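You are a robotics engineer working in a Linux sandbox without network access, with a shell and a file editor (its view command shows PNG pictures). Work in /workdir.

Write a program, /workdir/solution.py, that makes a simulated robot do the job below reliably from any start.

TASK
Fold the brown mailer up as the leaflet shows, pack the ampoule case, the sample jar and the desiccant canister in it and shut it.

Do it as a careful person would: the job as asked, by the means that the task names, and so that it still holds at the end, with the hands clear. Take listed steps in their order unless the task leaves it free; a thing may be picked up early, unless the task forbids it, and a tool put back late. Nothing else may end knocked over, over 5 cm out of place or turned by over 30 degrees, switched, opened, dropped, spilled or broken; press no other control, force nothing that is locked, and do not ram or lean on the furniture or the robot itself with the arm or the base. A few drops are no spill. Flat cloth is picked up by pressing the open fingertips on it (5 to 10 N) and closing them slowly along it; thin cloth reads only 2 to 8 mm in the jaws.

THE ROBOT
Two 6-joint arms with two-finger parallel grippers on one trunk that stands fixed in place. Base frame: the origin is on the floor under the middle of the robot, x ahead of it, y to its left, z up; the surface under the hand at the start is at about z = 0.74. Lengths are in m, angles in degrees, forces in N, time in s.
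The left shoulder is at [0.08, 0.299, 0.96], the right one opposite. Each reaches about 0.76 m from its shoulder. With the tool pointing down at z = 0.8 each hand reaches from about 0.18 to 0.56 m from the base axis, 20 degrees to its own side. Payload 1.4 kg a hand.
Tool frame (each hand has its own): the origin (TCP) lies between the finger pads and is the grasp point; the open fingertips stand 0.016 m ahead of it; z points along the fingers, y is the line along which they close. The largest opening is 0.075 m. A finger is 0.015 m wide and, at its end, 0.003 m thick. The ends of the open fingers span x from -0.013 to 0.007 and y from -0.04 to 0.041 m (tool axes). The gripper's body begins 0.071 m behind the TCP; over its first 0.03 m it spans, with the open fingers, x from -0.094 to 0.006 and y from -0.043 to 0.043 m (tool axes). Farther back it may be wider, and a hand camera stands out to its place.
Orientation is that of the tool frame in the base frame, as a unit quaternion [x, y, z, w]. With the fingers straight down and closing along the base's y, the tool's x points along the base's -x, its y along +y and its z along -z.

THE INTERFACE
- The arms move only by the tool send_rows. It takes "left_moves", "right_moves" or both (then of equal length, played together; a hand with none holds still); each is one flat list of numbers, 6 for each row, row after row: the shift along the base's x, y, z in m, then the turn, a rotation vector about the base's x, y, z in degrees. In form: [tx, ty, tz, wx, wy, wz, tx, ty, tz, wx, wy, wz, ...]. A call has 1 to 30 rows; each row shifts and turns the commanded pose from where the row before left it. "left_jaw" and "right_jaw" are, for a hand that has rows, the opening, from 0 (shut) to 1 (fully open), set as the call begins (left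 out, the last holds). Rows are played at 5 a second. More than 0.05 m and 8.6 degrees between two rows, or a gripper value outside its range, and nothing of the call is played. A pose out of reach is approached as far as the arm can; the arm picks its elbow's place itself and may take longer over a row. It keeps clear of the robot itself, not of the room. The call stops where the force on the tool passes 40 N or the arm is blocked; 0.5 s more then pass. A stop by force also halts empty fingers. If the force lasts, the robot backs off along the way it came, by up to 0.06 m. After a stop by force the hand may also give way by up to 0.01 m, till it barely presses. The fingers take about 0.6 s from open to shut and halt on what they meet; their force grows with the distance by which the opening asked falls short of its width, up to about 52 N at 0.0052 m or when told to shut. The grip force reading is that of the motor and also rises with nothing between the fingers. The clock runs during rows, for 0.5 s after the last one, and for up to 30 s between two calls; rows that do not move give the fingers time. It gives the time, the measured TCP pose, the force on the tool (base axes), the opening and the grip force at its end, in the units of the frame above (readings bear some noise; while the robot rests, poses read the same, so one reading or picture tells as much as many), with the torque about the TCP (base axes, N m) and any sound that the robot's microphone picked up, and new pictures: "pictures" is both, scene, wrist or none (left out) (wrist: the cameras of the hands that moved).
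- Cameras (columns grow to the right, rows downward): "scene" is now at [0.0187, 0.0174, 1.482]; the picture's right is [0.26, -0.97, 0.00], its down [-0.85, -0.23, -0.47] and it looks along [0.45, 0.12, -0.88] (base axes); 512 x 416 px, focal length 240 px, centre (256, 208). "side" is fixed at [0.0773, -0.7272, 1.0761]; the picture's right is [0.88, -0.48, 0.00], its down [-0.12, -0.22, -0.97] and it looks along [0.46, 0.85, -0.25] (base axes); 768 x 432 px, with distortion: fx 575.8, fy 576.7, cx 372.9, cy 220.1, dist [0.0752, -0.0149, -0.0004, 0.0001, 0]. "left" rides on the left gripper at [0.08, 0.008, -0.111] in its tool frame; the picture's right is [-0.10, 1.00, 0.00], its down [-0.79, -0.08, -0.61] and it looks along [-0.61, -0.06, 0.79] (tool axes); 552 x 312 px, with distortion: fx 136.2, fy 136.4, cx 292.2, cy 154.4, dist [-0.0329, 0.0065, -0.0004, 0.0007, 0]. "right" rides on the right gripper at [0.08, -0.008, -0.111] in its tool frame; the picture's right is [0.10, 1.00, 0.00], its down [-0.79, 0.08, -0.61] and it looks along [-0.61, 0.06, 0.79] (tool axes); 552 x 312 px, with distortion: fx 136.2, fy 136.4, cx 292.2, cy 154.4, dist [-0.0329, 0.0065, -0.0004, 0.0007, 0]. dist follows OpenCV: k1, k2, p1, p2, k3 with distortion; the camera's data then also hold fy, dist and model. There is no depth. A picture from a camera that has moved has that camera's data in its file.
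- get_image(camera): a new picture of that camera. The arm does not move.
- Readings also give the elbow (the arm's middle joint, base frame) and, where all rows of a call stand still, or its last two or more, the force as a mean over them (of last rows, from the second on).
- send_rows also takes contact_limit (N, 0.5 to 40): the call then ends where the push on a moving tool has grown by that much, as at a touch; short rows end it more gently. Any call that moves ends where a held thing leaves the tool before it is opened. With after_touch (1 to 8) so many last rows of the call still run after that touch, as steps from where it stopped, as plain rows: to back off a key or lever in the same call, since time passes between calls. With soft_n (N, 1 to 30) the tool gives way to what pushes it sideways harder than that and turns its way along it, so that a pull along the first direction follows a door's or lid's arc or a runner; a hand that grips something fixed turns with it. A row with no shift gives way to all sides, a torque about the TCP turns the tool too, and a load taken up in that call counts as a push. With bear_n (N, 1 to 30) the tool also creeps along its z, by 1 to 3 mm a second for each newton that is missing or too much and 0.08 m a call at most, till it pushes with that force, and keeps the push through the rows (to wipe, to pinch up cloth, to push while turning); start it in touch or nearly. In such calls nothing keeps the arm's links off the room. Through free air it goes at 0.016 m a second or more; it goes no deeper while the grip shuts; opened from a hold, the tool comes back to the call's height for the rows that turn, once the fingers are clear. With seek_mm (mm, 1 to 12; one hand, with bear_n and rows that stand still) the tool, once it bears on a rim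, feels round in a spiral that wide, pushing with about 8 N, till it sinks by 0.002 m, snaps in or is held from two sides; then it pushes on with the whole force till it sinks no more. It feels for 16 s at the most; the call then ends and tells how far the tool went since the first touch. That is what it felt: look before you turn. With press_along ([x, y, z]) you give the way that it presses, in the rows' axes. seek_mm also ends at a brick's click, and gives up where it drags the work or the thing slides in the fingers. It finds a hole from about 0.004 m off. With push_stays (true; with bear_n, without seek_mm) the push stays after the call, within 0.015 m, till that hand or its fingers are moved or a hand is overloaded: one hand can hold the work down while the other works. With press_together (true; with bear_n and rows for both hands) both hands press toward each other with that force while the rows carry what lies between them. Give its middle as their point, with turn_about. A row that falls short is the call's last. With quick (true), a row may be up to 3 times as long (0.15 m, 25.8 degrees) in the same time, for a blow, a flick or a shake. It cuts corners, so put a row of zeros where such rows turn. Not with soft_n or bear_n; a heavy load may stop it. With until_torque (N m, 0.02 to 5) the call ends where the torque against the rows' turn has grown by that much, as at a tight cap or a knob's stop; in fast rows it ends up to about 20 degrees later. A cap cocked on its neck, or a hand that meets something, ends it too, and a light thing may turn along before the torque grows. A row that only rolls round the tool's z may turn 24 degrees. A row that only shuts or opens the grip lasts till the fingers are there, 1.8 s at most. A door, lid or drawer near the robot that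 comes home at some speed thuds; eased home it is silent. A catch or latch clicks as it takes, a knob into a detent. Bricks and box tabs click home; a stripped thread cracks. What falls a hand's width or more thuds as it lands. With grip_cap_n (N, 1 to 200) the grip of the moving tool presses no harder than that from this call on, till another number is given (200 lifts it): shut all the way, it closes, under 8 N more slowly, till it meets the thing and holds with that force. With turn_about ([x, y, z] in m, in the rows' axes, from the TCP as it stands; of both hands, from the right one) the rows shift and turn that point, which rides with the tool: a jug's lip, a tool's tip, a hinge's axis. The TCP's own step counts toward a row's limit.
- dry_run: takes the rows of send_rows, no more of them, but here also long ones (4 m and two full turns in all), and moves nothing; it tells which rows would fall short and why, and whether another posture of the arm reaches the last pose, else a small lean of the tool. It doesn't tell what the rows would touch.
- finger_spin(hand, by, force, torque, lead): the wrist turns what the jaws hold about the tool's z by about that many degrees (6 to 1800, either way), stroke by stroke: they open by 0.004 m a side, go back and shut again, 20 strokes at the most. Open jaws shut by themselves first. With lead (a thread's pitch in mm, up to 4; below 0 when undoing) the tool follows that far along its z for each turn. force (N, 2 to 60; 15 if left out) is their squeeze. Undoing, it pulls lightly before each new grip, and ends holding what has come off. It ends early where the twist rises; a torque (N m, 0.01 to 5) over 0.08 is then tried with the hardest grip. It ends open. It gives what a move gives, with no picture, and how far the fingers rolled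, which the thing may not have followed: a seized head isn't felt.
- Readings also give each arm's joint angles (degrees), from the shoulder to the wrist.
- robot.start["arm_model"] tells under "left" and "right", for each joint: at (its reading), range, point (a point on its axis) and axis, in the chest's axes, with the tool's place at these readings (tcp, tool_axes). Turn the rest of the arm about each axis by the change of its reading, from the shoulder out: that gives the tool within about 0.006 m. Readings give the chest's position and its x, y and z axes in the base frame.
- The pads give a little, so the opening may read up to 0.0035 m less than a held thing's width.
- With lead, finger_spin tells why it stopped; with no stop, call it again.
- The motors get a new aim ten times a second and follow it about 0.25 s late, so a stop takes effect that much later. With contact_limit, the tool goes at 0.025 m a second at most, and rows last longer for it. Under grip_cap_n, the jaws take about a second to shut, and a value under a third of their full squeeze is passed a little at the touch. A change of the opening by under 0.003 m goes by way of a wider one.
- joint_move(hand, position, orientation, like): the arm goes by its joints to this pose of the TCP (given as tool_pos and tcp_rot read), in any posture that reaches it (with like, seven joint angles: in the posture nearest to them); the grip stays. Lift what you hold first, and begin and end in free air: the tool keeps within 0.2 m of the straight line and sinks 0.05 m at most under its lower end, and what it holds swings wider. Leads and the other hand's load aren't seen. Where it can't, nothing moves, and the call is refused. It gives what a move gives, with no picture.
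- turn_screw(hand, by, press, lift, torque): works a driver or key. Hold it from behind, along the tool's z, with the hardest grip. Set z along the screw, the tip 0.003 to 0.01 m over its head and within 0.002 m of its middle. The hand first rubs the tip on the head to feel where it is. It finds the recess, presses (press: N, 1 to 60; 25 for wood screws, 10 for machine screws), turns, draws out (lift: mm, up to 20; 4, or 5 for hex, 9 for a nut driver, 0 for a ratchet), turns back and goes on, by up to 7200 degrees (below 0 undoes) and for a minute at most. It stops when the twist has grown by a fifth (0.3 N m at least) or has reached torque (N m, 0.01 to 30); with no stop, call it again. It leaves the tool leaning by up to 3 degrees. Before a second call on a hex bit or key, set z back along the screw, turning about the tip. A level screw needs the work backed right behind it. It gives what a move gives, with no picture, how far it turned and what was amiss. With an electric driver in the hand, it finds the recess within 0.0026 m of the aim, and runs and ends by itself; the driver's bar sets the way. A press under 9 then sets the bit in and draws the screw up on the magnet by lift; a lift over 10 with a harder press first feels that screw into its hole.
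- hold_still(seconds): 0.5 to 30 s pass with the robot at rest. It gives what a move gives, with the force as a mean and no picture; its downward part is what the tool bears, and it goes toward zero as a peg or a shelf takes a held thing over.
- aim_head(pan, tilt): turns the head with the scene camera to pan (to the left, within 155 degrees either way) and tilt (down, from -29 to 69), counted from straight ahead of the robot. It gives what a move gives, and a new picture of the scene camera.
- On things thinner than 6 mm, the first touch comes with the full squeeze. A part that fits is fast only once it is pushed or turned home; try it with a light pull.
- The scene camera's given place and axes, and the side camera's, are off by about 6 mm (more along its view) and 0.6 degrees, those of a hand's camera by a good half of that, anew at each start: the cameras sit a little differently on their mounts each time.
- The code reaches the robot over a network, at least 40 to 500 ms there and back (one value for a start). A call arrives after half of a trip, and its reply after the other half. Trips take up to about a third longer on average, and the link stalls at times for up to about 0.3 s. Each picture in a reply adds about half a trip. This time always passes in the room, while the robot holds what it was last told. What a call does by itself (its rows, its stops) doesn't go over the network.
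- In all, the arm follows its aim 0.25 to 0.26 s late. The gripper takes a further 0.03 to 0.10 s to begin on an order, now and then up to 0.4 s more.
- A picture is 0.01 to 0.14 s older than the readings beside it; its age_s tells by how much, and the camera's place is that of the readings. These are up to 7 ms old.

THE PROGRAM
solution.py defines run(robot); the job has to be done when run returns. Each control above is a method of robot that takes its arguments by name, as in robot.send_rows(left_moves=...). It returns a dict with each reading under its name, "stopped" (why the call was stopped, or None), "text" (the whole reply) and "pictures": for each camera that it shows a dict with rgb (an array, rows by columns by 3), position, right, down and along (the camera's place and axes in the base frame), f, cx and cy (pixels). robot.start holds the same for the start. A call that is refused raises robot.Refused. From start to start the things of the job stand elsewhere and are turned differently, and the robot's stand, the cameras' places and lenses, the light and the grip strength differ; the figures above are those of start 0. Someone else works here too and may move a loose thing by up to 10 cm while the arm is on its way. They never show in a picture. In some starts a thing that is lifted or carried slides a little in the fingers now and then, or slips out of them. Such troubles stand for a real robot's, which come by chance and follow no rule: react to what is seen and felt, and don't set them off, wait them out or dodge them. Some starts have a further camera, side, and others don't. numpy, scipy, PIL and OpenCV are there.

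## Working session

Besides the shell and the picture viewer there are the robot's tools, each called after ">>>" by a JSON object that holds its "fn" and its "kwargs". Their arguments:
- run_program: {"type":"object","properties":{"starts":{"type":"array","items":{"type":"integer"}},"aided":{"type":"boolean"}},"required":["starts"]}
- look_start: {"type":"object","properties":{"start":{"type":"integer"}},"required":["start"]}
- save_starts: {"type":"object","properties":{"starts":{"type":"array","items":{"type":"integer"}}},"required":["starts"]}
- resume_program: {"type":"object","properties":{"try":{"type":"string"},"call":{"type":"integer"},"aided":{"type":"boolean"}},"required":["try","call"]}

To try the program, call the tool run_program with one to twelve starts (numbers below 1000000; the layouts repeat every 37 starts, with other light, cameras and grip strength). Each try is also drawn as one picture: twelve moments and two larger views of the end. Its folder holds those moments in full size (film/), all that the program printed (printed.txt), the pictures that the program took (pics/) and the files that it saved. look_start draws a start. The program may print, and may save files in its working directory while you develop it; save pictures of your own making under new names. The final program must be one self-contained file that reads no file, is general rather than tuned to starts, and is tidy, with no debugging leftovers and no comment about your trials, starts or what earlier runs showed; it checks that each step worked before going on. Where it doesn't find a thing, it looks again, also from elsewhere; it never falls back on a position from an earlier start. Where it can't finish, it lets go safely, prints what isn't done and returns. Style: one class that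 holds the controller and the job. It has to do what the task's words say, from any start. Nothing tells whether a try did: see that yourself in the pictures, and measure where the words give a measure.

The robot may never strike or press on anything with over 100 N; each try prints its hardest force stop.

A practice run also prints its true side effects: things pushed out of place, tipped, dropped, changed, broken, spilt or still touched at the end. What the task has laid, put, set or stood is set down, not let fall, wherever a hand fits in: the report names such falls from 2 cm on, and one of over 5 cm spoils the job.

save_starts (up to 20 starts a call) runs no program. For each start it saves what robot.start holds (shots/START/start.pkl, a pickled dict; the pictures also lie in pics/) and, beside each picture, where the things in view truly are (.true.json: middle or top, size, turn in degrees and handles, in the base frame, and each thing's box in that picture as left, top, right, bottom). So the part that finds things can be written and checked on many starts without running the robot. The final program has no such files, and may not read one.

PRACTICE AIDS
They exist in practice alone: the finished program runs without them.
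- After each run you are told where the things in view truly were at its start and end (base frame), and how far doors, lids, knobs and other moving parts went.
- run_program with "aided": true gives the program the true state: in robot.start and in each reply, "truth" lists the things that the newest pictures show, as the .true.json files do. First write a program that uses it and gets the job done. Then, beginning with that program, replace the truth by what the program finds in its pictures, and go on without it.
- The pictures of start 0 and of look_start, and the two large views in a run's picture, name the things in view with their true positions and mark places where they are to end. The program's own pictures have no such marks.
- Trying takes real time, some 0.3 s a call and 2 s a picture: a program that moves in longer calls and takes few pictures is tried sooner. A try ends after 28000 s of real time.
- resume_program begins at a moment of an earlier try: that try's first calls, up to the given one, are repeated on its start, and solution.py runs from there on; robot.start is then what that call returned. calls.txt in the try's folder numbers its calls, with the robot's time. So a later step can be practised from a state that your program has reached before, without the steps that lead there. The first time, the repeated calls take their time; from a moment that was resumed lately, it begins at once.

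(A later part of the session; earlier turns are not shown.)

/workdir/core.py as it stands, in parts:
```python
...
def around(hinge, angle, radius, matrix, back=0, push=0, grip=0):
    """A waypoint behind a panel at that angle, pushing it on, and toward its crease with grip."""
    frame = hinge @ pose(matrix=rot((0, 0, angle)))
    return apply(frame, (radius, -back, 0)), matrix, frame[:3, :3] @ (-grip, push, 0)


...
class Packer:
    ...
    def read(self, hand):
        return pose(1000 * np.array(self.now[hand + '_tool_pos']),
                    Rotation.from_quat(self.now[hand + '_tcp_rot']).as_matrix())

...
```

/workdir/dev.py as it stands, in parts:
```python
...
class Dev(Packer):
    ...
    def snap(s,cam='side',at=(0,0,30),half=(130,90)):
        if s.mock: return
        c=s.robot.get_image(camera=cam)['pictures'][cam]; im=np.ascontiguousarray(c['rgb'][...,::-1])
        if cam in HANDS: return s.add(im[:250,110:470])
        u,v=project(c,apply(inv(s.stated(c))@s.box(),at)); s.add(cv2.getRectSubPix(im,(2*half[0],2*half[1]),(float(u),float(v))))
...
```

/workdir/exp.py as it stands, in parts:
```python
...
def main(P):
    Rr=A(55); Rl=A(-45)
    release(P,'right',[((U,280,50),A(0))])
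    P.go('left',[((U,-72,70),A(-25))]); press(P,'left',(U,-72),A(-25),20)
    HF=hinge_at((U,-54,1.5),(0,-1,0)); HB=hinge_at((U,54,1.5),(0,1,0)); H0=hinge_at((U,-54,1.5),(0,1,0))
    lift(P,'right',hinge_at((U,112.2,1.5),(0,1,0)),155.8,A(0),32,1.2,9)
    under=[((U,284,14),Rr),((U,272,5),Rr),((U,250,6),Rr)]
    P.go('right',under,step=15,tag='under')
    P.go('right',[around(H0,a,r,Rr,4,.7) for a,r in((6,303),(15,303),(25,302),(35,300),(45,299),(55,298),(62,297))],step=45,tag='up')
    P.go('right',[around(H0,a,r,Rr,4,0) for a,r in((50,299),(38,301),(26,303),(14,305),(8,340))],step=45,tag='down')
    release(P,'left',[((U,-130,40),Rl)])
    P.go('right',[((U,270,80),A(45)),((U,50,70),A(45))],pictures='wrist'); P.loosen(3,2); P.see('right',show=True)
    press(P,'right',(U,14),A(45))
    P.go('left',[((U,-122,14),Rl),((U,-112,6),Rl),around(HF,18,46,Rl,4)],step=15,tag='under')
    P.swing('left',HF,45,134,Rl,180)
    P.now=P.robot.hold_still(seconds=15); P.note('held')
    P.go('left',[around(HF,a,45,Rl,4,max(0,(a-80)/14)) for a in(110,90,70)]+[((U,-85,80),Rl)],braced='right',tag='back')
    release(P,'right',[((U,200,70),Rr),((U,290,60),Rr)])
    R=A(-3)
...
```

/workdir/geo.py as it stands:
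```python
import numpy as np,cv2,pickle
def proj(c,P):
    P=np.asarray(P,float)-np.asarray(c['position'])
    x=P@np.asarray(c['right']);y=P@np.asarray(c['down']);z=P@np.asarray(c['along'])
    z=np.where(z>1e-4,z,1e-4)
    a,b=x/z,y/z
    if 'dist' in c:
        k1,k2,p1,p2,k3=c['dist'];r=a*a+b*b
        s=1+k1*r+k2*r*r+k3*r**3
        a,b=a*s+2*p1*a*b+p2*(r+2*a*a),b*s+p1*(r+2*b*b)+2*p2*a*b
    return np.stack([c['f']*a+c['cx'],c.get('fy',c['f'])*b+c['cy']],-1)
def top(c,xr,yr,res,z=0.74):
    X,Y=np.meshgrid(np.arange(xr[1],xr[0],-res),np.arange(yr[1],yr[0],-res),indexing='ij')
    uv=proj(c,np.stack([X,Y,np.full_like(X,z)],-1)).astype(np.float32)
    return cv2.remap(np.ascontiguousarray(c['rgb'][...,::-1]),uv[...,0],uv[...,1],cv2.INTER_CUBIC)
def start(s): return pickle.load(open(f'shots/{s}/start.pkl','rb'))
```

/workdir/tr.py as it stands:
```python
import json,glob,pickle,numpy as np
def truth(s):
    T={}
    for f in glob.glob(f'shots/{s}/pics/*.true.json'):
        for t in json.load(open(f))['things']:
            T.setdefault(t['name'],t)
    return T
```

View /workdir/v/last.png

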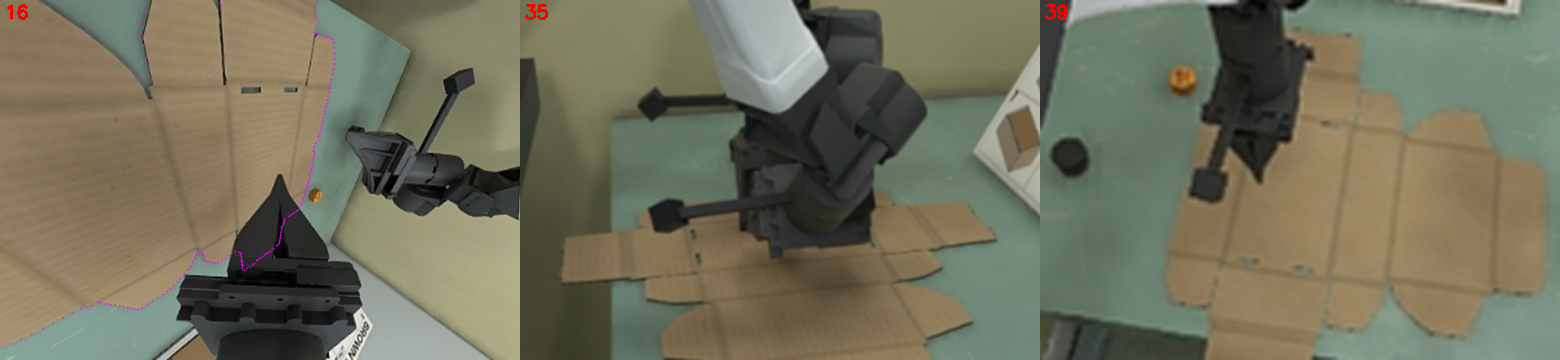

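```bash
cd /workdir; sed -i 's/155.8,A(0),32,1.2,9)/155.8,A(0),50,1.2,9)/' exp.py; python mock.py 36
```

```text
[('r', array([30., 56., 45.]))] cmd=15
[('r', array([30., 40., 42.]))] cmd=11
[('r', array([30., 26., 34.]))] arms=36 cmd=15
time 72
```

>>> {"fn": "resume_program", "kwargs": {"try": "015_start36", "call": 5, "aided": true}}

```text
start 36: the program ran to its end; ended at 115 s after 40 calls; force stops 0; side effects: none; picture: runs/027_start36/film.png
truly, at the start (base frame, m): brown mailer middle [0.416, 0.098, 0.741], turned -179.0 degrees; ampoule case middle [0.468, -0.249, 0.749], turned -117.0 degrees; brown mailer inside top [0.416, 0.094, 0.743], turned -179.0 degrees; sample jar middle [0.409, 0.336, 0.752], turned 157.0 degrees; desiccant canister middle [0.53, 0.244, 0.748], turned 15.0 degrees; brown mailer right lid wing middle [0.314, -0.068, 0.741], turned to 0.0 degrees (shut 90.0, open 0.0); brown mailer lid middle [0.417, -0.067, 0.741], turned to -0.0 degrees (shut 90.0, open 0.0); brown mailer tuck flap middle [0.418, -0.144, 0.741], turned to -0.0 degrees (shut 90.0, open 0.0); brown mailer right back ear middle [0.303, 0.015, 0.741], turned to 0.0 degrees (shut 90.0, open 0.0); brown mailer back wall middle [0.416, 0.015, 0.741], turned to -0.0 degrees (shut 90.0, open 0.0); brown mailer right front ear middle [0.301, 0.178, 0.741], turned to -0.0 degrees (shut 90.0, open 0.0); brown mailer right outer wall middle [0.293, 0.097, 0.741], turned to -0.0 degrees (shut 90.0, open 0.0); brown mailer right wall top middle [0.261, 0.096, 0.741], turned to -0.0 degrees (shut 90.0, open 0.0); brown mailer right inner wall middle [0.229, 0.096, 0.741], turned to -0.0 degrees (shut 90.0, open 0.0); brown mailer left lid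 wing middle [0.52, -0.066, 0.741], turned to 0.0 degrees (shut 90.0, open 0.0); brown mailer front wall middle [0.415, 0.18, 0.741], turned to 0.0 degrees (shut 90.0, open 0.0)
truly, at the end (base frame, m): brown mailer middle [0.415, 0.099, 0.741], turned -179.0 degrees; ampoule case middle [0.468, -0.246, 0.749], turned -117.0 degrees; brown mailer inside top [0.415, 0.095, 0.743], turned -179.0 degrees; sample jar middle [0.409, 0.336, 0.752], turned 157.0 degrees; desiccant canister middle [0.53, 0.244, 0.748], turned 15.0 degrees; brown mailer back wall middle [0.416, 0.038, 0.77], turned to 76.2 degrees (shut 90.0, open 0.0); brown mailer front wall middle [0.414, 0.182, 0.742], turned to 0.6 degrees (shut 90.0, open 0.0); brown mailer lid middle [0.417, -0.004, 0.836], turned to -29.0 degrees (shut 90.0, open 0.0); brown mailer right outer wall middle [0.293, 0.097, 0.742], turned to 0.2 degrees (shut 90.0, open 0.0); brown mailer right back ear middle [0.303, 0.037, 0.768], turned to -1.0 degrees (shut 90.0, open 0.0); brown mailer right front ear middle [0.3, 0.179, 0.742], turned to 0.0 degrees (shut 90.0, open 0.0); brown mailer right lid wing middle [0.314, -0.006, 0.837], turned to -0.0 degrees (shut 90.0, open 0.0); brown mailer right wall top middle [0.26, 0.097, 0.742], turned to -0.0 degrees (shut 90.0, open 0.0); brown mailer tuck flap middle [0.418, -0.057, 0.893], turned to -1.4 degrees (shut 90.0, open 0.0); brown mailer right inner wall middle [0.229, 0.096, 0.742], turned to -0.0 degrees (shut 90.0, open 0.0); brown mailer left back ear middle [0.53, 0.04, 0.768], turned to -1.0 degrees (shut 90.0, open 0.0)
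truly, parts that move: brown mailer right lid wing turns from 90 (shut) to 0 (open) degrees: 0 at the start, 0 to 0 on the way, -0 at the end; brown mailer lid turns from 90 (shut) to 0 (open) degrees: -0 at the start, -53.6 to 40.9 on the way, -29 at the end; brown mailer tuck flap turns from 90 (shut) to 0 (open) degrees: -0 at the start, -3 to 6.3 on the way, -1.4 at the end; brown mailer right back ear turns from 90 (shut) to 0 (open) degrees: 0 at the start, -4.8 to 0 on the way, -1 at the end; brown mailer back wall turns from 90 (shut) to 0 (open) degrees: -0 at the start, -1.9 to 137.1 on the way, 76.2 at the end; brown mailer right front ear turns from 90 (shut) to 0 (open) degrees: -0 at the start, -0 to -0 on the way, 0 at the end; brown mailer right outer wall turns from 90 (shut) to 0 (open) degrees: -0 at the start, -0 to 0.6 on the way, 0.2 at the end; brown mailer right wall top turns from 90 (shut) to 0 (open) degrees: -0 at the start, -0 to -0 on the way, -0 at the end
```

```bash
cd /workdir; cat v/last.txt
```

```text
6 free R [ 34.3 279.3  50.3] e [ 4.3 -0.7  0.3] F [-0.5  0.2  0.5] g0.0 M415,98,-179/0  
8 press L [ 32.9 -71.7   5. ] e [2.9 0.3 0.8] F [ -0.1   0.  -20.5] g0.0 M415,98,-179/0  
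9 push R [ 31.1 269.    1.4] e [ 1.1 -1.   1.4] F [-0.5 -9.  -3.3] g0.0 M415,98,-179/0  
10 lift R [ 34.1 198.7 108.9] e [  4.1 -16.   -9.6] F [-0.5 -3.  -1.1] g0.0 M415,98,-179/1 back=-2 lid=4 
    52.54160765245149 -18.560424015729694
11 off R [ 31.3 282.1  28.1] e [ 1.3 -0.9 -1.9] F [0.1 0.4 1.4] g0.0 M415,98,-179/1 back=-2 lid=4 
12 push R [ 31.5 269.9   1.2] e [ 1.5 -0.1  1.2] F [ 0.  -8.9 -1.7] g0.0 M416,98,-179/1 back=-2 lid=4 
13 lift R [ 30.4 223.2 108.6] e [  0.4   8.5 -10. ] F [ 0.8 -8.2 -1.8] g0.0 M416,98,-179/0 back=3 lid=41 tuck=6 
    45.16279996061786 -2.6631248282532454
14 off R [ 32.2 286.3  25.2] e [2.2 3.3 0.2] F [ 0.  -0.7  0.6] g0.0 M416,98,-179/0 lid=16 tuck=1 
15 under R [ 33.  251.6   5.9] e [ 3.   1.6 -0.1] F [-0.1 -1.  -0.5] g0.0 M416,98,-179/0 lid=16 tuck=1 
16 up R [ 31.4  88.6 267.6] e [ 1.4 -0.4  5.7] F [-0.9 -1.8 -0.4] g0.0 M416,98,-179/1 back=-2 
17 down R [ 28.  286.7  45.5] e [-2.   3.5  0.6] F [-1.  -2.5 -1.5] g0.0 M416,98,-179/1 back=-2 lid=11 
18 free L [  29.7 -133.4   39.4] e [-0.3 -3.4 -0.6] F [ 0.   1.5 -0.9] g0.0 M416,98,-179/1 lid=11 
  see right 186 126 [ 414.2   98.6 -179. ]
20 press R [32.3 14.6  4.9] e [ 2.3  0.6 -0.2] F [  0.3  -0.3 -20. ] g0.0 M415,98,-179/0 lid=11 
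21 under L [ 34.9 -96.8   7.7] e [ 4.9  2.1 -4.2] F [-0.3 -1.9  2.6] g0.0 M415,98,-179/0 lid=11 
22 swing left 35.6 57.8 45.2 -1.5 4.6 F [ 0.2 -0.7  1.1] o [32.  14.2  5.7] M415,98,-179/0 lid=11
23 swing left 79.8 92.8 46.9 -1.5 4.6 F [ 0.6 -1.4  1. ] o [32.1 14.4  5.6] M415,98,-179/0 lid=11
24 swing left 114.8 123.5 48.4 -1.5 4.6 F [ 0.3 -1.6  0.9] o [31.9 14.3  5.7] M415,98,-179/0 lid=11
25 swing left 136 144.7 42.9 -1.5 4.6 F [-0.  -0.6  0.8] o [32.4 14.8  5.3] M415,98,-179/0 lid=11
26 held M415,98,-179/0 lid=12
27 back L [ 29.4 -82.5  79.3] e [-0.6  2.5 -0.7] F [ 0.4 -1.6  1.3] g0.0 M415,98,-179/0 lid=12 
28 free R [ 30.8 292.3  60.8] e [0.8 2.3 0.8] F [-1.8 -2.  -0.8] g0.0 M415,98,-179/0 lid=12 
30 press L [ 32.7 -21.3   5.1] e [2.7 0.7 2. ] F [ -0.2  -0.3 -14.8] g0.0 M415,98,-179/0 lid=12 
SAVED a1 call 30
31 under R [ 32.4 251.    5.6] e [ 2.4  1.  -0.4] F [-1.  -1.2 -0.5] g0.0 M415,98,-179/0 lid=12 
32 up R [ 27.4  51.5 199. ] e [-2.6  0.4 -0.5] F [-0.2 -2.   0.2] g0.0 M415,98,-179/0 back=60 lid=41 tuck=3 
33 in R [29.8 94.6 15.1] e [-0.2  2.6 -0.9] F [-0.2 -1.5 -0.2] g0.0 M415,99,-179/0 back=36 lid=23 tuck=1 
34 swing right 45.9 50.0 41.1 -0.3 4.8 F [-0.2 -2.4  4.1] o [ 33.2 -20.1   5.4] M415,99,-179/0 back=48 lid=19 tuck=1
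35 swing right 72.0 60.3 40.4 2.6 4.8 F [-0.4 -7.1  2.5] o [ 33.2 -20.2   5.4] M415,99,-179/0 back=59 lid=19 tuck=1
36 swing right 82.3 84.4 39.3 0.3 4.8 F [ 0.9 -4.8  3.2] o [ 33.2 -20.1   5.3] M415,99,-179/0 back=82 lid=19 tuck=1
37 swing right 106.4 96.2 39.0 3.9 4.8 F [-0.3 -8.5 -1.9] o [ 33.1 -21.6   5.1] M415,99,-179/0 back=93 lid=6
38 swing right 118.2 113.1 39.7 6.1 4.8 F [ -0.4 -10.1  -4. ] o [ 33.4 -20.8   4.9] M415,99,-179/0 back=109 lid=-17
39 swing right 135.1 130.1 40.1 9.9 4.8 F [ -0.8 -11.7  -9. ] o [ 33.4 -21.1   5. ] M415,99,-179/0 back=125 lid=-39 tuck=-3
40 swing right 140 140.5 41.0 10.4 4.8 F [  0.  -10.4 -11.1] o [ 33.4 -21.1   5. ] M415,99,-179/0 back=135 Lbe=-1 lid=-52 Rbe=-1 tuck=-3
42 held M415,99,-179/0 back=137 Lbe=-5 lid=-54 Rbe=-5 tuck=-3
43 back R [ 29.5 283.5  48.6] e [-0.5  3.5 -1.4] F [-1.  -2.3 -0.9] g0.0 M415,99,-179/0 back=76 lid=-29 Rbe=-1 
44 free L [ 32.8 -20.8  80.9] e [2.8 1.2 0.9] F [-0.6 -0.4 -0.8] g0.0 M415,99,-179/0 back=76 Lbe=-1 lid=-29 Rbe=-1 tuck=-1 
SAVED a2 call 44
```

View /workdir/v/last.png

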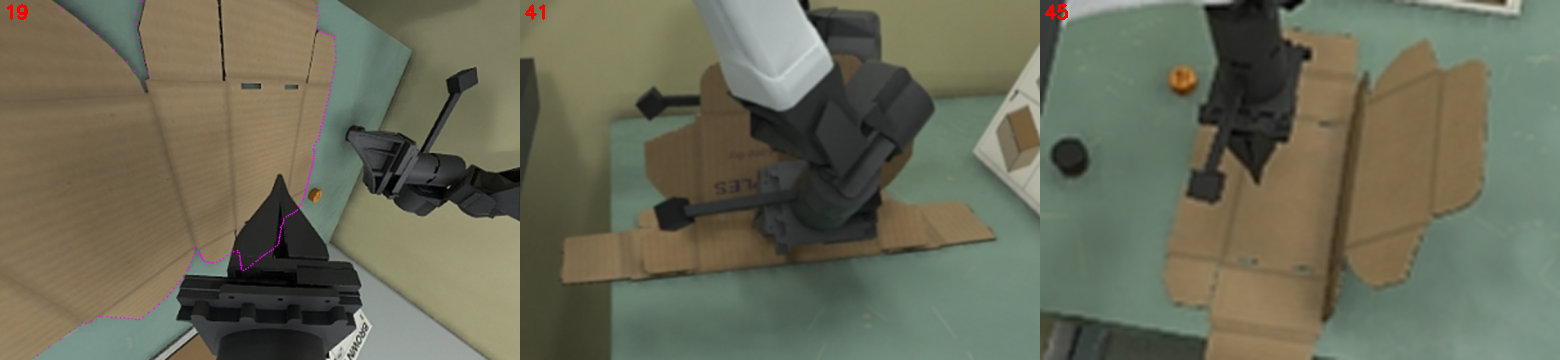

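```bash
cd /workdir; python - <<'E'
s=open('exp.py').read()
s=s.replace("""    P.go('right',[around(H0,a,r,Rr,4,.7) for a,r in((6,303),(15,303),(25,302),(35,300),(45,299),(55,298),(62,297))],step=45,tag='up')
    P.go('right',[around(H0,a,r,Rr,4,0) for a,r in((50,299),(38,301),(26,303),(14,305),(8,340))],step=45,tag='down')
""","""    P.go('right',[around(H0,a,r,Rr,4,.7) for a,r in((6,301),(15,294),(25,284),(35,277))],step=35,tag='up'); P.snap(half=(260,180),at=(0,60,100))
    P.go('right',[around(H0,a,r,Rr,4,.7) for a,r in((45,273),(55,270),(68,268))],step=35,tag='up'); P.snap(half=(260,180),at=(0,60,100))
    P.go('right',[around(H0,a,r,Rr,4,0) for a,r in((55,272),(40,280),(26,292),(16,305),(10,340))],step=45,tag='down')
""")
open('exp.py','w').write(s)
E
python mock.py 36
```

```text
[('r', array([30., 56., 45.]))] cmd=15
[('r', array([30., 40., 42.]))] cmd=11
[('r', array([30., 26., 34.]))] arms=36 cmd=15
time 73
```

>>> {"fn": "resume_program", "kwargs": {"try": "015_start36", "call": 5, "aided": true}}

```text
start 36: the program ran to its end; ended at 118 s after 45 calls; force stops 0; side effects: none; picture: runs/028_start36/film.png
truly, at the start (base frame, m): brown mailer middle [0.416, 0.098, 0.741], turned -179.0 degrees; ampoule case middle [0.468, -0.249, 0.749], turned -117.0 degrees; brown mailer inside top [0.416, 0.094, 0.743], turned -179.0 degrees; sample jar middle [0.409, 0.336, 0.752], turned 157.0 degrees; desiccant canister middle [0.53, 0.244, 0.748], turned 15.0 degrees; brown mailer right lid wing middle [0.314, -0.068, 0.741], turned to 0.0 degrees (shut 90.0, open 0.0); brown mailer lid middle [0.417, -0.067, 0.741], turned to -0.0 degrees (shut 90.0, open 0.0); brown mailer tuck flap middle [0.418, -0.144, 0.741], turned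 to -0.0 degrees (shut 90.0, open 0.0); brown mailer right back ear middle [0.303, 0.015, 0.741], turned to 0.0 degrees (shut 90.0, open 0.0); brown mailer back wall middle [0.416, 0.015, 0.741], turned to -0.0 degrees (shut 90.0, open 0.0); brown mailer right front ear middle [0.301, 0.178, 0.741], turned to -0.0 degrees (shut 90.0, open 0.0); brown mailer right outer wall middle [0.293, 0.097, 0.741], turned to -0.0 degrees (shut 90.0, open 0.0); brown mailer right wall top middle [0.261, 0.096, 0.741], turned to -0.0 degrees (shut 90.0, open 0.0); brown mailer right inner wall middle [0.229, 0.096, 0.741], turned to -0.0 degrees (shut 90.0, open 0.0); brown mailer left lid wing middle [0.52, -0.066, 0.741], turned to 0.0 degrees (shut 90.0, open 0.0); brown mailer front wall middle [0.415, 0.18, 0.741], turned to 0.0 degrees (shut 90.0, open 0.0)
truly, at the end (base frame, m): brown mailer middle [0.415, 0.099, 0.741], turned -179.0 degrees; ampoule case middle [0.468, -0.247, 0.749], turned -117.0 degrees; brown mailer inside top [0.415, 0.095, 0.743], turned -179.0 degrees; sample jar middle [0.409, 0.336, 0.752], turned 157.0 degrees; desiccant canister middle [0.53, 0.244, 0.748], turned 15.0 degrees; brown mailer front wall middle [0.415, 0.159, 0.77], turned to 77.9 degrees (shut 90.0, open 0.0); brown mailer right front ear middle [0.301, 0.158, 0.769], turned to -0.0 degrees (shut 90.0, open 0.0); brown mailer back wall middle [0.416, 0.038, 0.77], turned to 76.2 degrees (shut 90.0, open 0.0); brown mailer lid middle [0.416, -0.004, 0.837], turned to -28.4 degrees (shut 90.0, open 0.0); brown mailer right outer wall middle [0.293, 0.098, 0.742], turned to 0.1 degrees (shut 90.0, open 0.0); brown mailer right back ear middle [0.302, 0.037, 0.768], turned to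 -1.0 degrees (shut 90.0, open 0.0); brown mailer right lid wing middle [0.313, -0.005, 0.837], turned to -0.0 degrees (shut 90.0, open 0.0); brown mailer right wall top middle [0.26, 0.098, 0.742], turned to -0.0 degrees (shut 90.0, open 0.0); brown mailer left front ear middle [0.528, 0.16, 0.769], turned to 0.0 degrees (shut 90.0, open 0.0); brown mailer tuck flap middle [0.417, -0.057, 0.894], turned to -1.4 degrees (shut 90.0, open 0.0); brown mailer right inner wall middle [0.228, 0.097, 0.742], turned to -0.0 degrees (shut 90.0, open 0.0)
truly, parts that move: brown mailer right lid wing turns from 90 (shut) to 0 (open) degrees: 0 at the start, 0 to 0 on the way, -0 at the end; brown mailer lid turns from 90 (shut) to 0 (open) degrees: -0 at the start, -52.8 to 40.1 on the way, -28.4 at the end; brown mailer tuck flap turns from 90 (shut) to 0 (open) degrees: -0 at the start, -3 to 6.3 on the way, -1.4 at the end; brown mailer right back ear turns from 90 (shut) to 0 (open) degrees: 0 at the start, -4.8 to 0 on the way, -1 at the end; brown mailer back wall turns from 90 (shut) to 0 (open) degrees: -0 at the start, -1.6 to 137.1 on the way, 76.2 at the end; brown mailer right front ear turns from 90 (shut) to 0 (open) degrees: -0 at the start, -0 to 0.1 on the way, -0 at the end; brown mailer right outer wall turns from 90 (shut) to 0 (open) degrees: -0 at the start, -0 to 3.5 on the way, 0.1 at the end; brown mailer right wall top turns from 90 (shut) to 0 (open) degrees: -0 at the start, -0 to -0 on the way, -0 at the end
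```

```bash
cd /workdir; cat v/last.txt
```

```text
6 free R [ 34.3 279.3  50.3] e [ 4.3 -0.7  0.3] F [-0.5  0.2  0.5] g0.0 M415,98,-179/0  
8 press L [ 33.  -71.    4.9] e [3.  1.  0.7] F [  0.   -0.3 -20.3] g0.0 M415,98,-179/0  
9 push R [ 31.  269.1   1.5] e [ 1.  -0.9  1.5] F [-0.5 -9.1 -3.4] g0.0 M415,98,-179/0  
10 lift R [ 36.  194.8 107.3] e [  6.  -19.9 -11.3] F [-1.  -1.8 -0.5] g0.0 M415,98,-179/1 back=-2 lid=4 
    53.42891700193155 -22.24145868287519
11 off R [ 30.9 282.1  28.7] e [ 0.9 -0.9 -1.3] F [-0.1  0.2  0.8] g0.0 M415,98,-179/1 back=-2 lid=4 
12 push R [ 31.7 269.8   1.6] e [ 1.7 -0.2  1.6] F [-0.5 -9.1 -3.1] g0.0 M415,98,-179/1 back=-2 lid=4 
13 lift R [ 30.7 224.4 108. ] e [  0.7   9.7 -10.6] F [ 0.9 -8.3 -1.4] g0.0 M415,98,-179/0 back=4 lid=40 tuck=6 
    44.67931575984437 -2.2414262070289794
14 off R [ 32.4 286.1  24.7] e [ 2.4  3.1 -0.3] F [ 0.2 -0.6  1.3] g0.0 M415,98,-179/0 lid=15 tuck=1 
15 under R [ 35.  251.    4.2] e [ 5.   1.  -1.8] F [-0.5 -0.5  0.3] g0.0 M415,98,-179/0 lid=15 tuck=1 
16 up R [ 30.6 179.1 156.8] e [ 0.6  3.9 -0.3] F [-1.  -3.   0.4] g0.0 M415,99,-179/13 back=11 front=13 lid=32 Rout=2 tuck=2 
18 up R [ 28.3  51.5 250.6] e [-1.7  1.4  2.2] F [ 0.7 -0.6  0.3] g0.0 M415,113,-179/43 back=14 front=43 lid=36 Rout=4 tuck=2 
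20 down R [ 29.3 278.2  58.4] e [-0.7 -3.3  1.8] F [0.5 2.4 1.4] g0.0 M415,99,-180/11 front=11 Lout=2 lid=16 Rout=2 tuck=1 
21 free L [  29.8 -131.4   39.1] e [-0.2 -1.4 -0.9] F [0.  0.4 0.2] g0.0 M415,98,-180/0 front=13 lid=14 tuck=1 
  see right 183 117 [ 414.7   97.9 -179.4]
23 press R [32.5 13.6  5. ] e [ 2.5 -0.4 -0.1] F [  0.2   0.2 -19.8] g0.0 M415,98,-180/0 front=13 lid=14 
24 under L [  31.9 -106.6    8.6] e [ 1.9 -7.6 -3.3] F [ 0.4  2.6 -0.2] g0.0 M415,98,-180/0 front=16 lid=14 
25 swing left 34.1 32.4 51.0 0.2 4.6 F [-0.6  5.3  2.4] o [32.2 13.9  5.5] M415,98,-180/0 front=34 lid=14
26 swing left 54.4 49.4 48.7 1.3 4.6 F [-0.4  6.3  1.8] o [31.6 13.5  6. ] M415,98,-180/0 front=50 lid=14
27 swing left 71.4 71.8 45.0 1.2 4.6 F [-0.3  5.3  2.5] o [31.8 13.1  6.3] M415,98,-180/0 front=70 lid=14
28 swing left 93.8 96.4 43.6 -0.3 4.6 F [-0.1  4.5  0.9] o [31.7 13.2  6.3] M415,98,-180/0 front=93 lid=14
29 swing left 118.4 120.6 43.7 -1.5 4.6 F [ 0.1  2.8 -0.6] o [31.8 14.2  5.7] M415,98,-180/0 front=115 lid=14
30 swing left 136 135.4 44.7 -1.1 4.6 F [-0.5  2.6 -2.4] o [32.6 14.4  5. ] M415,98,-180/0 front=130 lid=14
31 held M415,98,-180/0 front=132 lid=14
32 back L [ 28.7 -86.1  78.9] e [-1.3 -1.1 -1.1] F [-0.4  0.7 -0.2] g0.0 M415,98,-180/0 front=78 lid=14 
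33 free R [ 30.1 290.5  58. ] e [ 0.1  0.5 -2. ] F [-0.3  0.1  0.7] g0.0 M415,98,-180/0 front=78 lid=14 tuck=1 
35 press L [ 32.5 -20.9   5. ] e [2.5 1.1 1.9] F [ -0.2  -0.3 -14.6] g0.0 M415,98,-180/0 front=78 lid=14 tuck=1 
SAVED a1 call 35
36 under R [ 33.9 249.2   3.4] e [ 3.9 -0.8 -2.6] F [0.2 1.  0.9] g0.0 M415,98,-180/0 front=78 lid=14 tuck=1 
37 up R [ 30.4  53.5 199.8] e [0.4 2.4 0.3] F [ 0.6 -1.   0.1] g0.0 M415,98,-180/0 back=60 front=78 lid=40 tuck=3 
38 in R [29.8 95.5 15.4] e [-0.2  3.5 -0.6] F [-0.5 -2.2 -0.2] g0.0 M415,99,-179/0 back=36 front=78 lid=23 tuck=1 
39 swing right 45.7 48.7 42.7 0.1 4.8 F [-0.3 -2.8  4.3] o [ 32.7 -20.8   5.2] M415,99,-179/0 back=47 front=78 lid=18 tuck=1
40 swing right 70.7 62.5 41.2 1.9 4.8 F [-0.2 -6.4  2.1] o [ 32.7 -20.9   5.2] M415,99,-179/0 back=60 front=78 lid=18 tuck=1
41 swing right 84.5 85.5 39.7 0.4 4.8 F [ 0.3 -5.1  2.3] o [ 32.5 -20.8   5.5] M415,99,-179/0 back=83 front=78 lid=18 tuck=1
42 swing right 107.5 98.6 39.6 4.3 4.8 F [-1.  -9.  -1.7] o [ 32.2 -22.    5.3] M415,99,-179/0 back=94 front=78 lid=4
43 swing right 120.6 116.2 40.3 6.2 4.8 F [ -0.6 -10.1  -4.5] o [ 32.6 -21.8   5.2] M415,99,-179/0 back=111 front=78 lid=-20 tuck=-1
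44 swing right 138.2 134.7 41.2 9.2 4.8 F [ -1.3 -10.8  -9. ] o [ 32.4 -22.2   5.3] M415,99,-179/0 back=129 front=78 lid=-43 tuck=-3
45 swing right 140 141.4 41.6 9.7 4.8 F [ -0.1  -9.6 -11. ] o [ 32.6 -21.5   5.3] M415,99,-179/0 back=136 front=78 Lbe=-2 lid=-51 Rbe=-2 tuck=-3
47 held M415,99,-179/0 back=137 front=78 Lbe=-5 lid=-53 Rbe=-5 tuck=-3
48 back R [ 26.6 281.1  52.4] e [-3.4  1.1  2.4] F [-0.9 -1.2 -1. ] g0.0 M415,99,-179/0 back=76 front=78 lid=-28 Rbe=-1 
49 free L [ 33.7 -21.8  80.4] e [3.7 0.2 0.4] F [-0.4 -0.5  0.2] g0.0 M415,99,-179/0 back=76 front=78 lid=-28 Rbe=-1 tuck=-1 
SAVED a2 call 49
```

View /workdir/v/last.png

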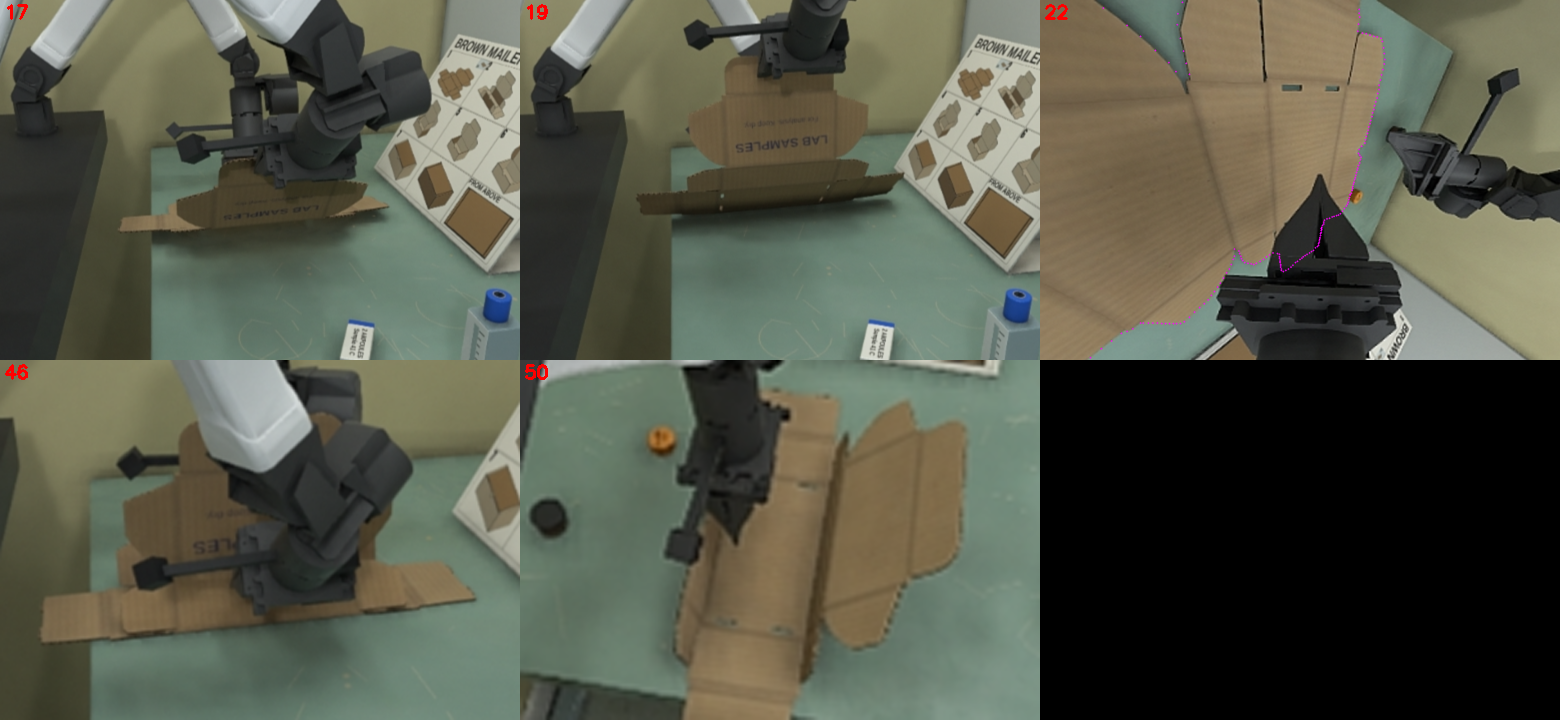

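```bash
cd /workdir; cp exp.py expA.py
cat kin.py; cat plot.py | head -40
```

```text
import numpy as np
from scipy.spatial.transform import Rotation as Rot
from scipy.spatial.distance import cdist
LO=np.array([-148,-88,2,-88,2,-118.]);HI=np.array([173,118,175,88,178,118.])
SG={'left':1,'right':-1}
L1=0.264;L2=np.hypot(0.245,0.06);A2=np.degrees(np.arctan2(0.06,0.245))
def ik(h,M):
    """joint angles (deg) and skeleton; reach margin in m"""
    sg=SG[h];R=M[:3,:3];W=M[:3,3]-0.1664*R[:,2]-0.044*R[:,0]
    b=np.array([0.06,0.3*sg,0.96]);d=W-b;az=np.arctan2(d[1],d[0])
    er=np.array([np.cos(az),np.sin(az),0]);n=np.array([-er[1],er[0],0]);ez=np.array([0,0,1.])
    z=R[:,2];dl=z-n*(z@n);dl/=np.linalg.norm(dl);up=np.cross(dl,n)
    q5=90+sg*np.degrees(np.arcsin(z@n));J4=W-0.074*dl;J2=b+0.02*er
    r,hh=(J4-J2)@er,(J4-J2)[2];D=np.hypot(r,hh);margin=L1+L2-D;D=min(D,L1+L2-1e-6)
    e1=np.arctan2(hh,r)+np.arccos(np.clip((L1*L1+D*D-L2*L2)/(2*L1*D),-1,1))
    J3=J2+L1*(np.cos(e1)*er+np.sin(e1)*ez);f=J4-J3;e2=np.degrees(np.arctan2(f[2],f@er))
    q2=90-np.degrees(e1);q3=90+A2-e2-q2;q4=-np.degrees(np.arctan2(dl[2],dl@er))-q2-(q3-90)
    q4=(q4+180)%360-180
    q6=-sg*np.degrees(np.arctan2(np.cross(-up,R[:,0])@z,-up@R[:,0]))
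    return np.array([-sg*np.degrees(az),q2,q3,q4,q5,q6]),margin,(J2,J3,J4,W,up,n)
def fk(h,q):
    sg=SG[h]
    P=np.array([[0.06,0.3*sg,0.92],[0.08,0.3*sg,0.96],[0.08,0.3*sg,1.224],[0.325,0.3*sg,1.284],[0.399,0.3*sg,1.284],[0.399,0.3*sg,1.284]])
    A=np.array([[0,0,-sg],[0,1,0],[0,1,0],[0,1,0],[0,0,sg],[-sg,0,0.]])
    M=np.eye(4);pts=[];ax=[]
    for p,a,t in zip(P,A,np.radians(np.array(q)-[0,0,90,0,90,0])):
        pts.append(M[:3,:3]@p+M[:3,3]);ax.append(M[:3,:3]@a)
        S=np.eye(4);S[:3,:3]=Rot.from_rotvec(a*t).as_matrix();S[:3,3]=p-S[:3,:3]@p;M=M@S
    E=np.array([[0,0,1,0.5654],[0,1,0,0.3*sg],[-1,0,0,1.24],[0,0,0,1]])
    return M@E,np.array(pts),np.array(ax)
def seg(a,b,r,n): return [np.r_[a+(b-a)*t,r] for t in np.linspace(0,1,n)]
def hand(h,gap):
    S=[];v=np.array
    for sg in(1,-1):
        for z,t,x in((0.014,.003,-.006),(0.005,.004,-.013),(-0.005,.006,-.021),(-.017,.01,-.029),(-.03,.015,-.037),(-.045,.02,-.048),(-.06,.02,-.085)):
            S+=seg(v([0.006-t/2,sg*(gap/2+t/2),z]),v([x+t/2,sg*(gap/2+t/2),z]),t/2,int((0.006-x)/0.012)+2)
    for y in np.linspace(-.031,.031,5): S+=seg(v([-.006,y,-.083]),v([-.082,y,-.083]),.013,6)
    S+=seg(v([-.044,0,-.11]),v([-.044,0,-.185]),.031,5)+seg(v([-.083,0,-.1]),v([-.083,0,-.115]),.014,2)
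    S+=seg(v([-.01,0,-.125]),v([.07,.008*SG[h],-.122]),.006,7)+[np.r_[.088,.008*SG[h],-.121,.018]]
    return v(S)
def body(h,M,gap=0):
    q,m,(J2,J3,J4,W,up,n)=ik(h,M);S=hand(h,gap);S[:,:3]=S[:,:3]@M[:3,:3].T+M[:3,3]
    A=seg(W+0.04*up,W+0.062*up,.032,2)+seg(J4-0.012*n,J4+0.012*n,.033,2)+seg(J4+0.04*up,W+0.05*up,.022,2)+seg(J3+(J4-J3)*.15,J4,.038,8)+seg(J2,J3,.042,7)
    return np.vstack([S,A]),q,m
def dist(A,B): return (cdist(A[:,:3],B[:,:3])-A[:,3,None]-B[None,:,3]).min()
def plate(S):
    S=S[:-7];d=np.maximum(np.abs(S[:,:3]-[0.045,0,0.817])-[0.122,0.425,0.03],0)
    return (np.linalg.norm(d,axis=1)-S[:,3]).min()
import cv2,numpy as np
COL=[(200,0,0),(0,0,220),(0,150,0),(0,140,220),(180,0,180),(150,150,0),(0,0,0),(120,120,120)]
def scatter(x,y,c=None,title='',w=480,h=340,line=False):
    im=np.full((h,w,3),255,np.uint8);x=np.asarray(x,float);y=np.asarray(y,float)
    def ax(v):
        lo,hi=v.min(),v.max();m=(hi-lo)*.05+1e-9;s=10**np.floor(np.log10((hi-lo+1e-9)/4));s*=[k for k in(1,2,5,10) if (hi-lo)/s/k<=9][0]
        return lo-m,hi+m,np.arange(np.ceil(lo/s)*s,hi,s)
    x0,x1,tx=ax(x);y0,y1,ty=ax(y);X=lambda v:int(40+(v-x0)/(x1-x0)*(w-45));Y=lambda v:int(h-20-(v-y0)/(y1-y0)*(h-25))
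    for t in tx: cv2.line(im,(X(t),0),(X(t),h-20),(215,)*3); cv2.putText(im,'%g'%round(t,6),(X(t)-10,h-5),0,.4,(0,0,0))
    for t in ty: cv2.line(im,(40,Y(t)),(w,Y(t)),(215,)*3); cv2.putText(im,'%g'%round(t,6),(0,Y(t)+4),0,.4,(0,0,0))
    for i in range(len(x)):
        k=COL[int(c[i])%8 if c is not None else 0]; cv2.circle(im,(X(x[i]),Y(y[i])),2,k,-1)
        if line and i and (c is None or c[i]==c[i-1]): cv2.line(im,(X(x[i-1]),Y(y[i-1])),(X(x[i]),Y(y[i])),k)
    cv2.putText(im,title,(50,18),0,.55,(0,0,0),1); return im
def grid(ims,n=3,f='/workdir/v/a.png'):
    ims=ims+[ims[0]*0+255]*(-len(ims)%n); cv2.imwrite(f,np.vstack([np.hstack(ims[i:i+n]) for i in range(0,len(ims),n)]))
```

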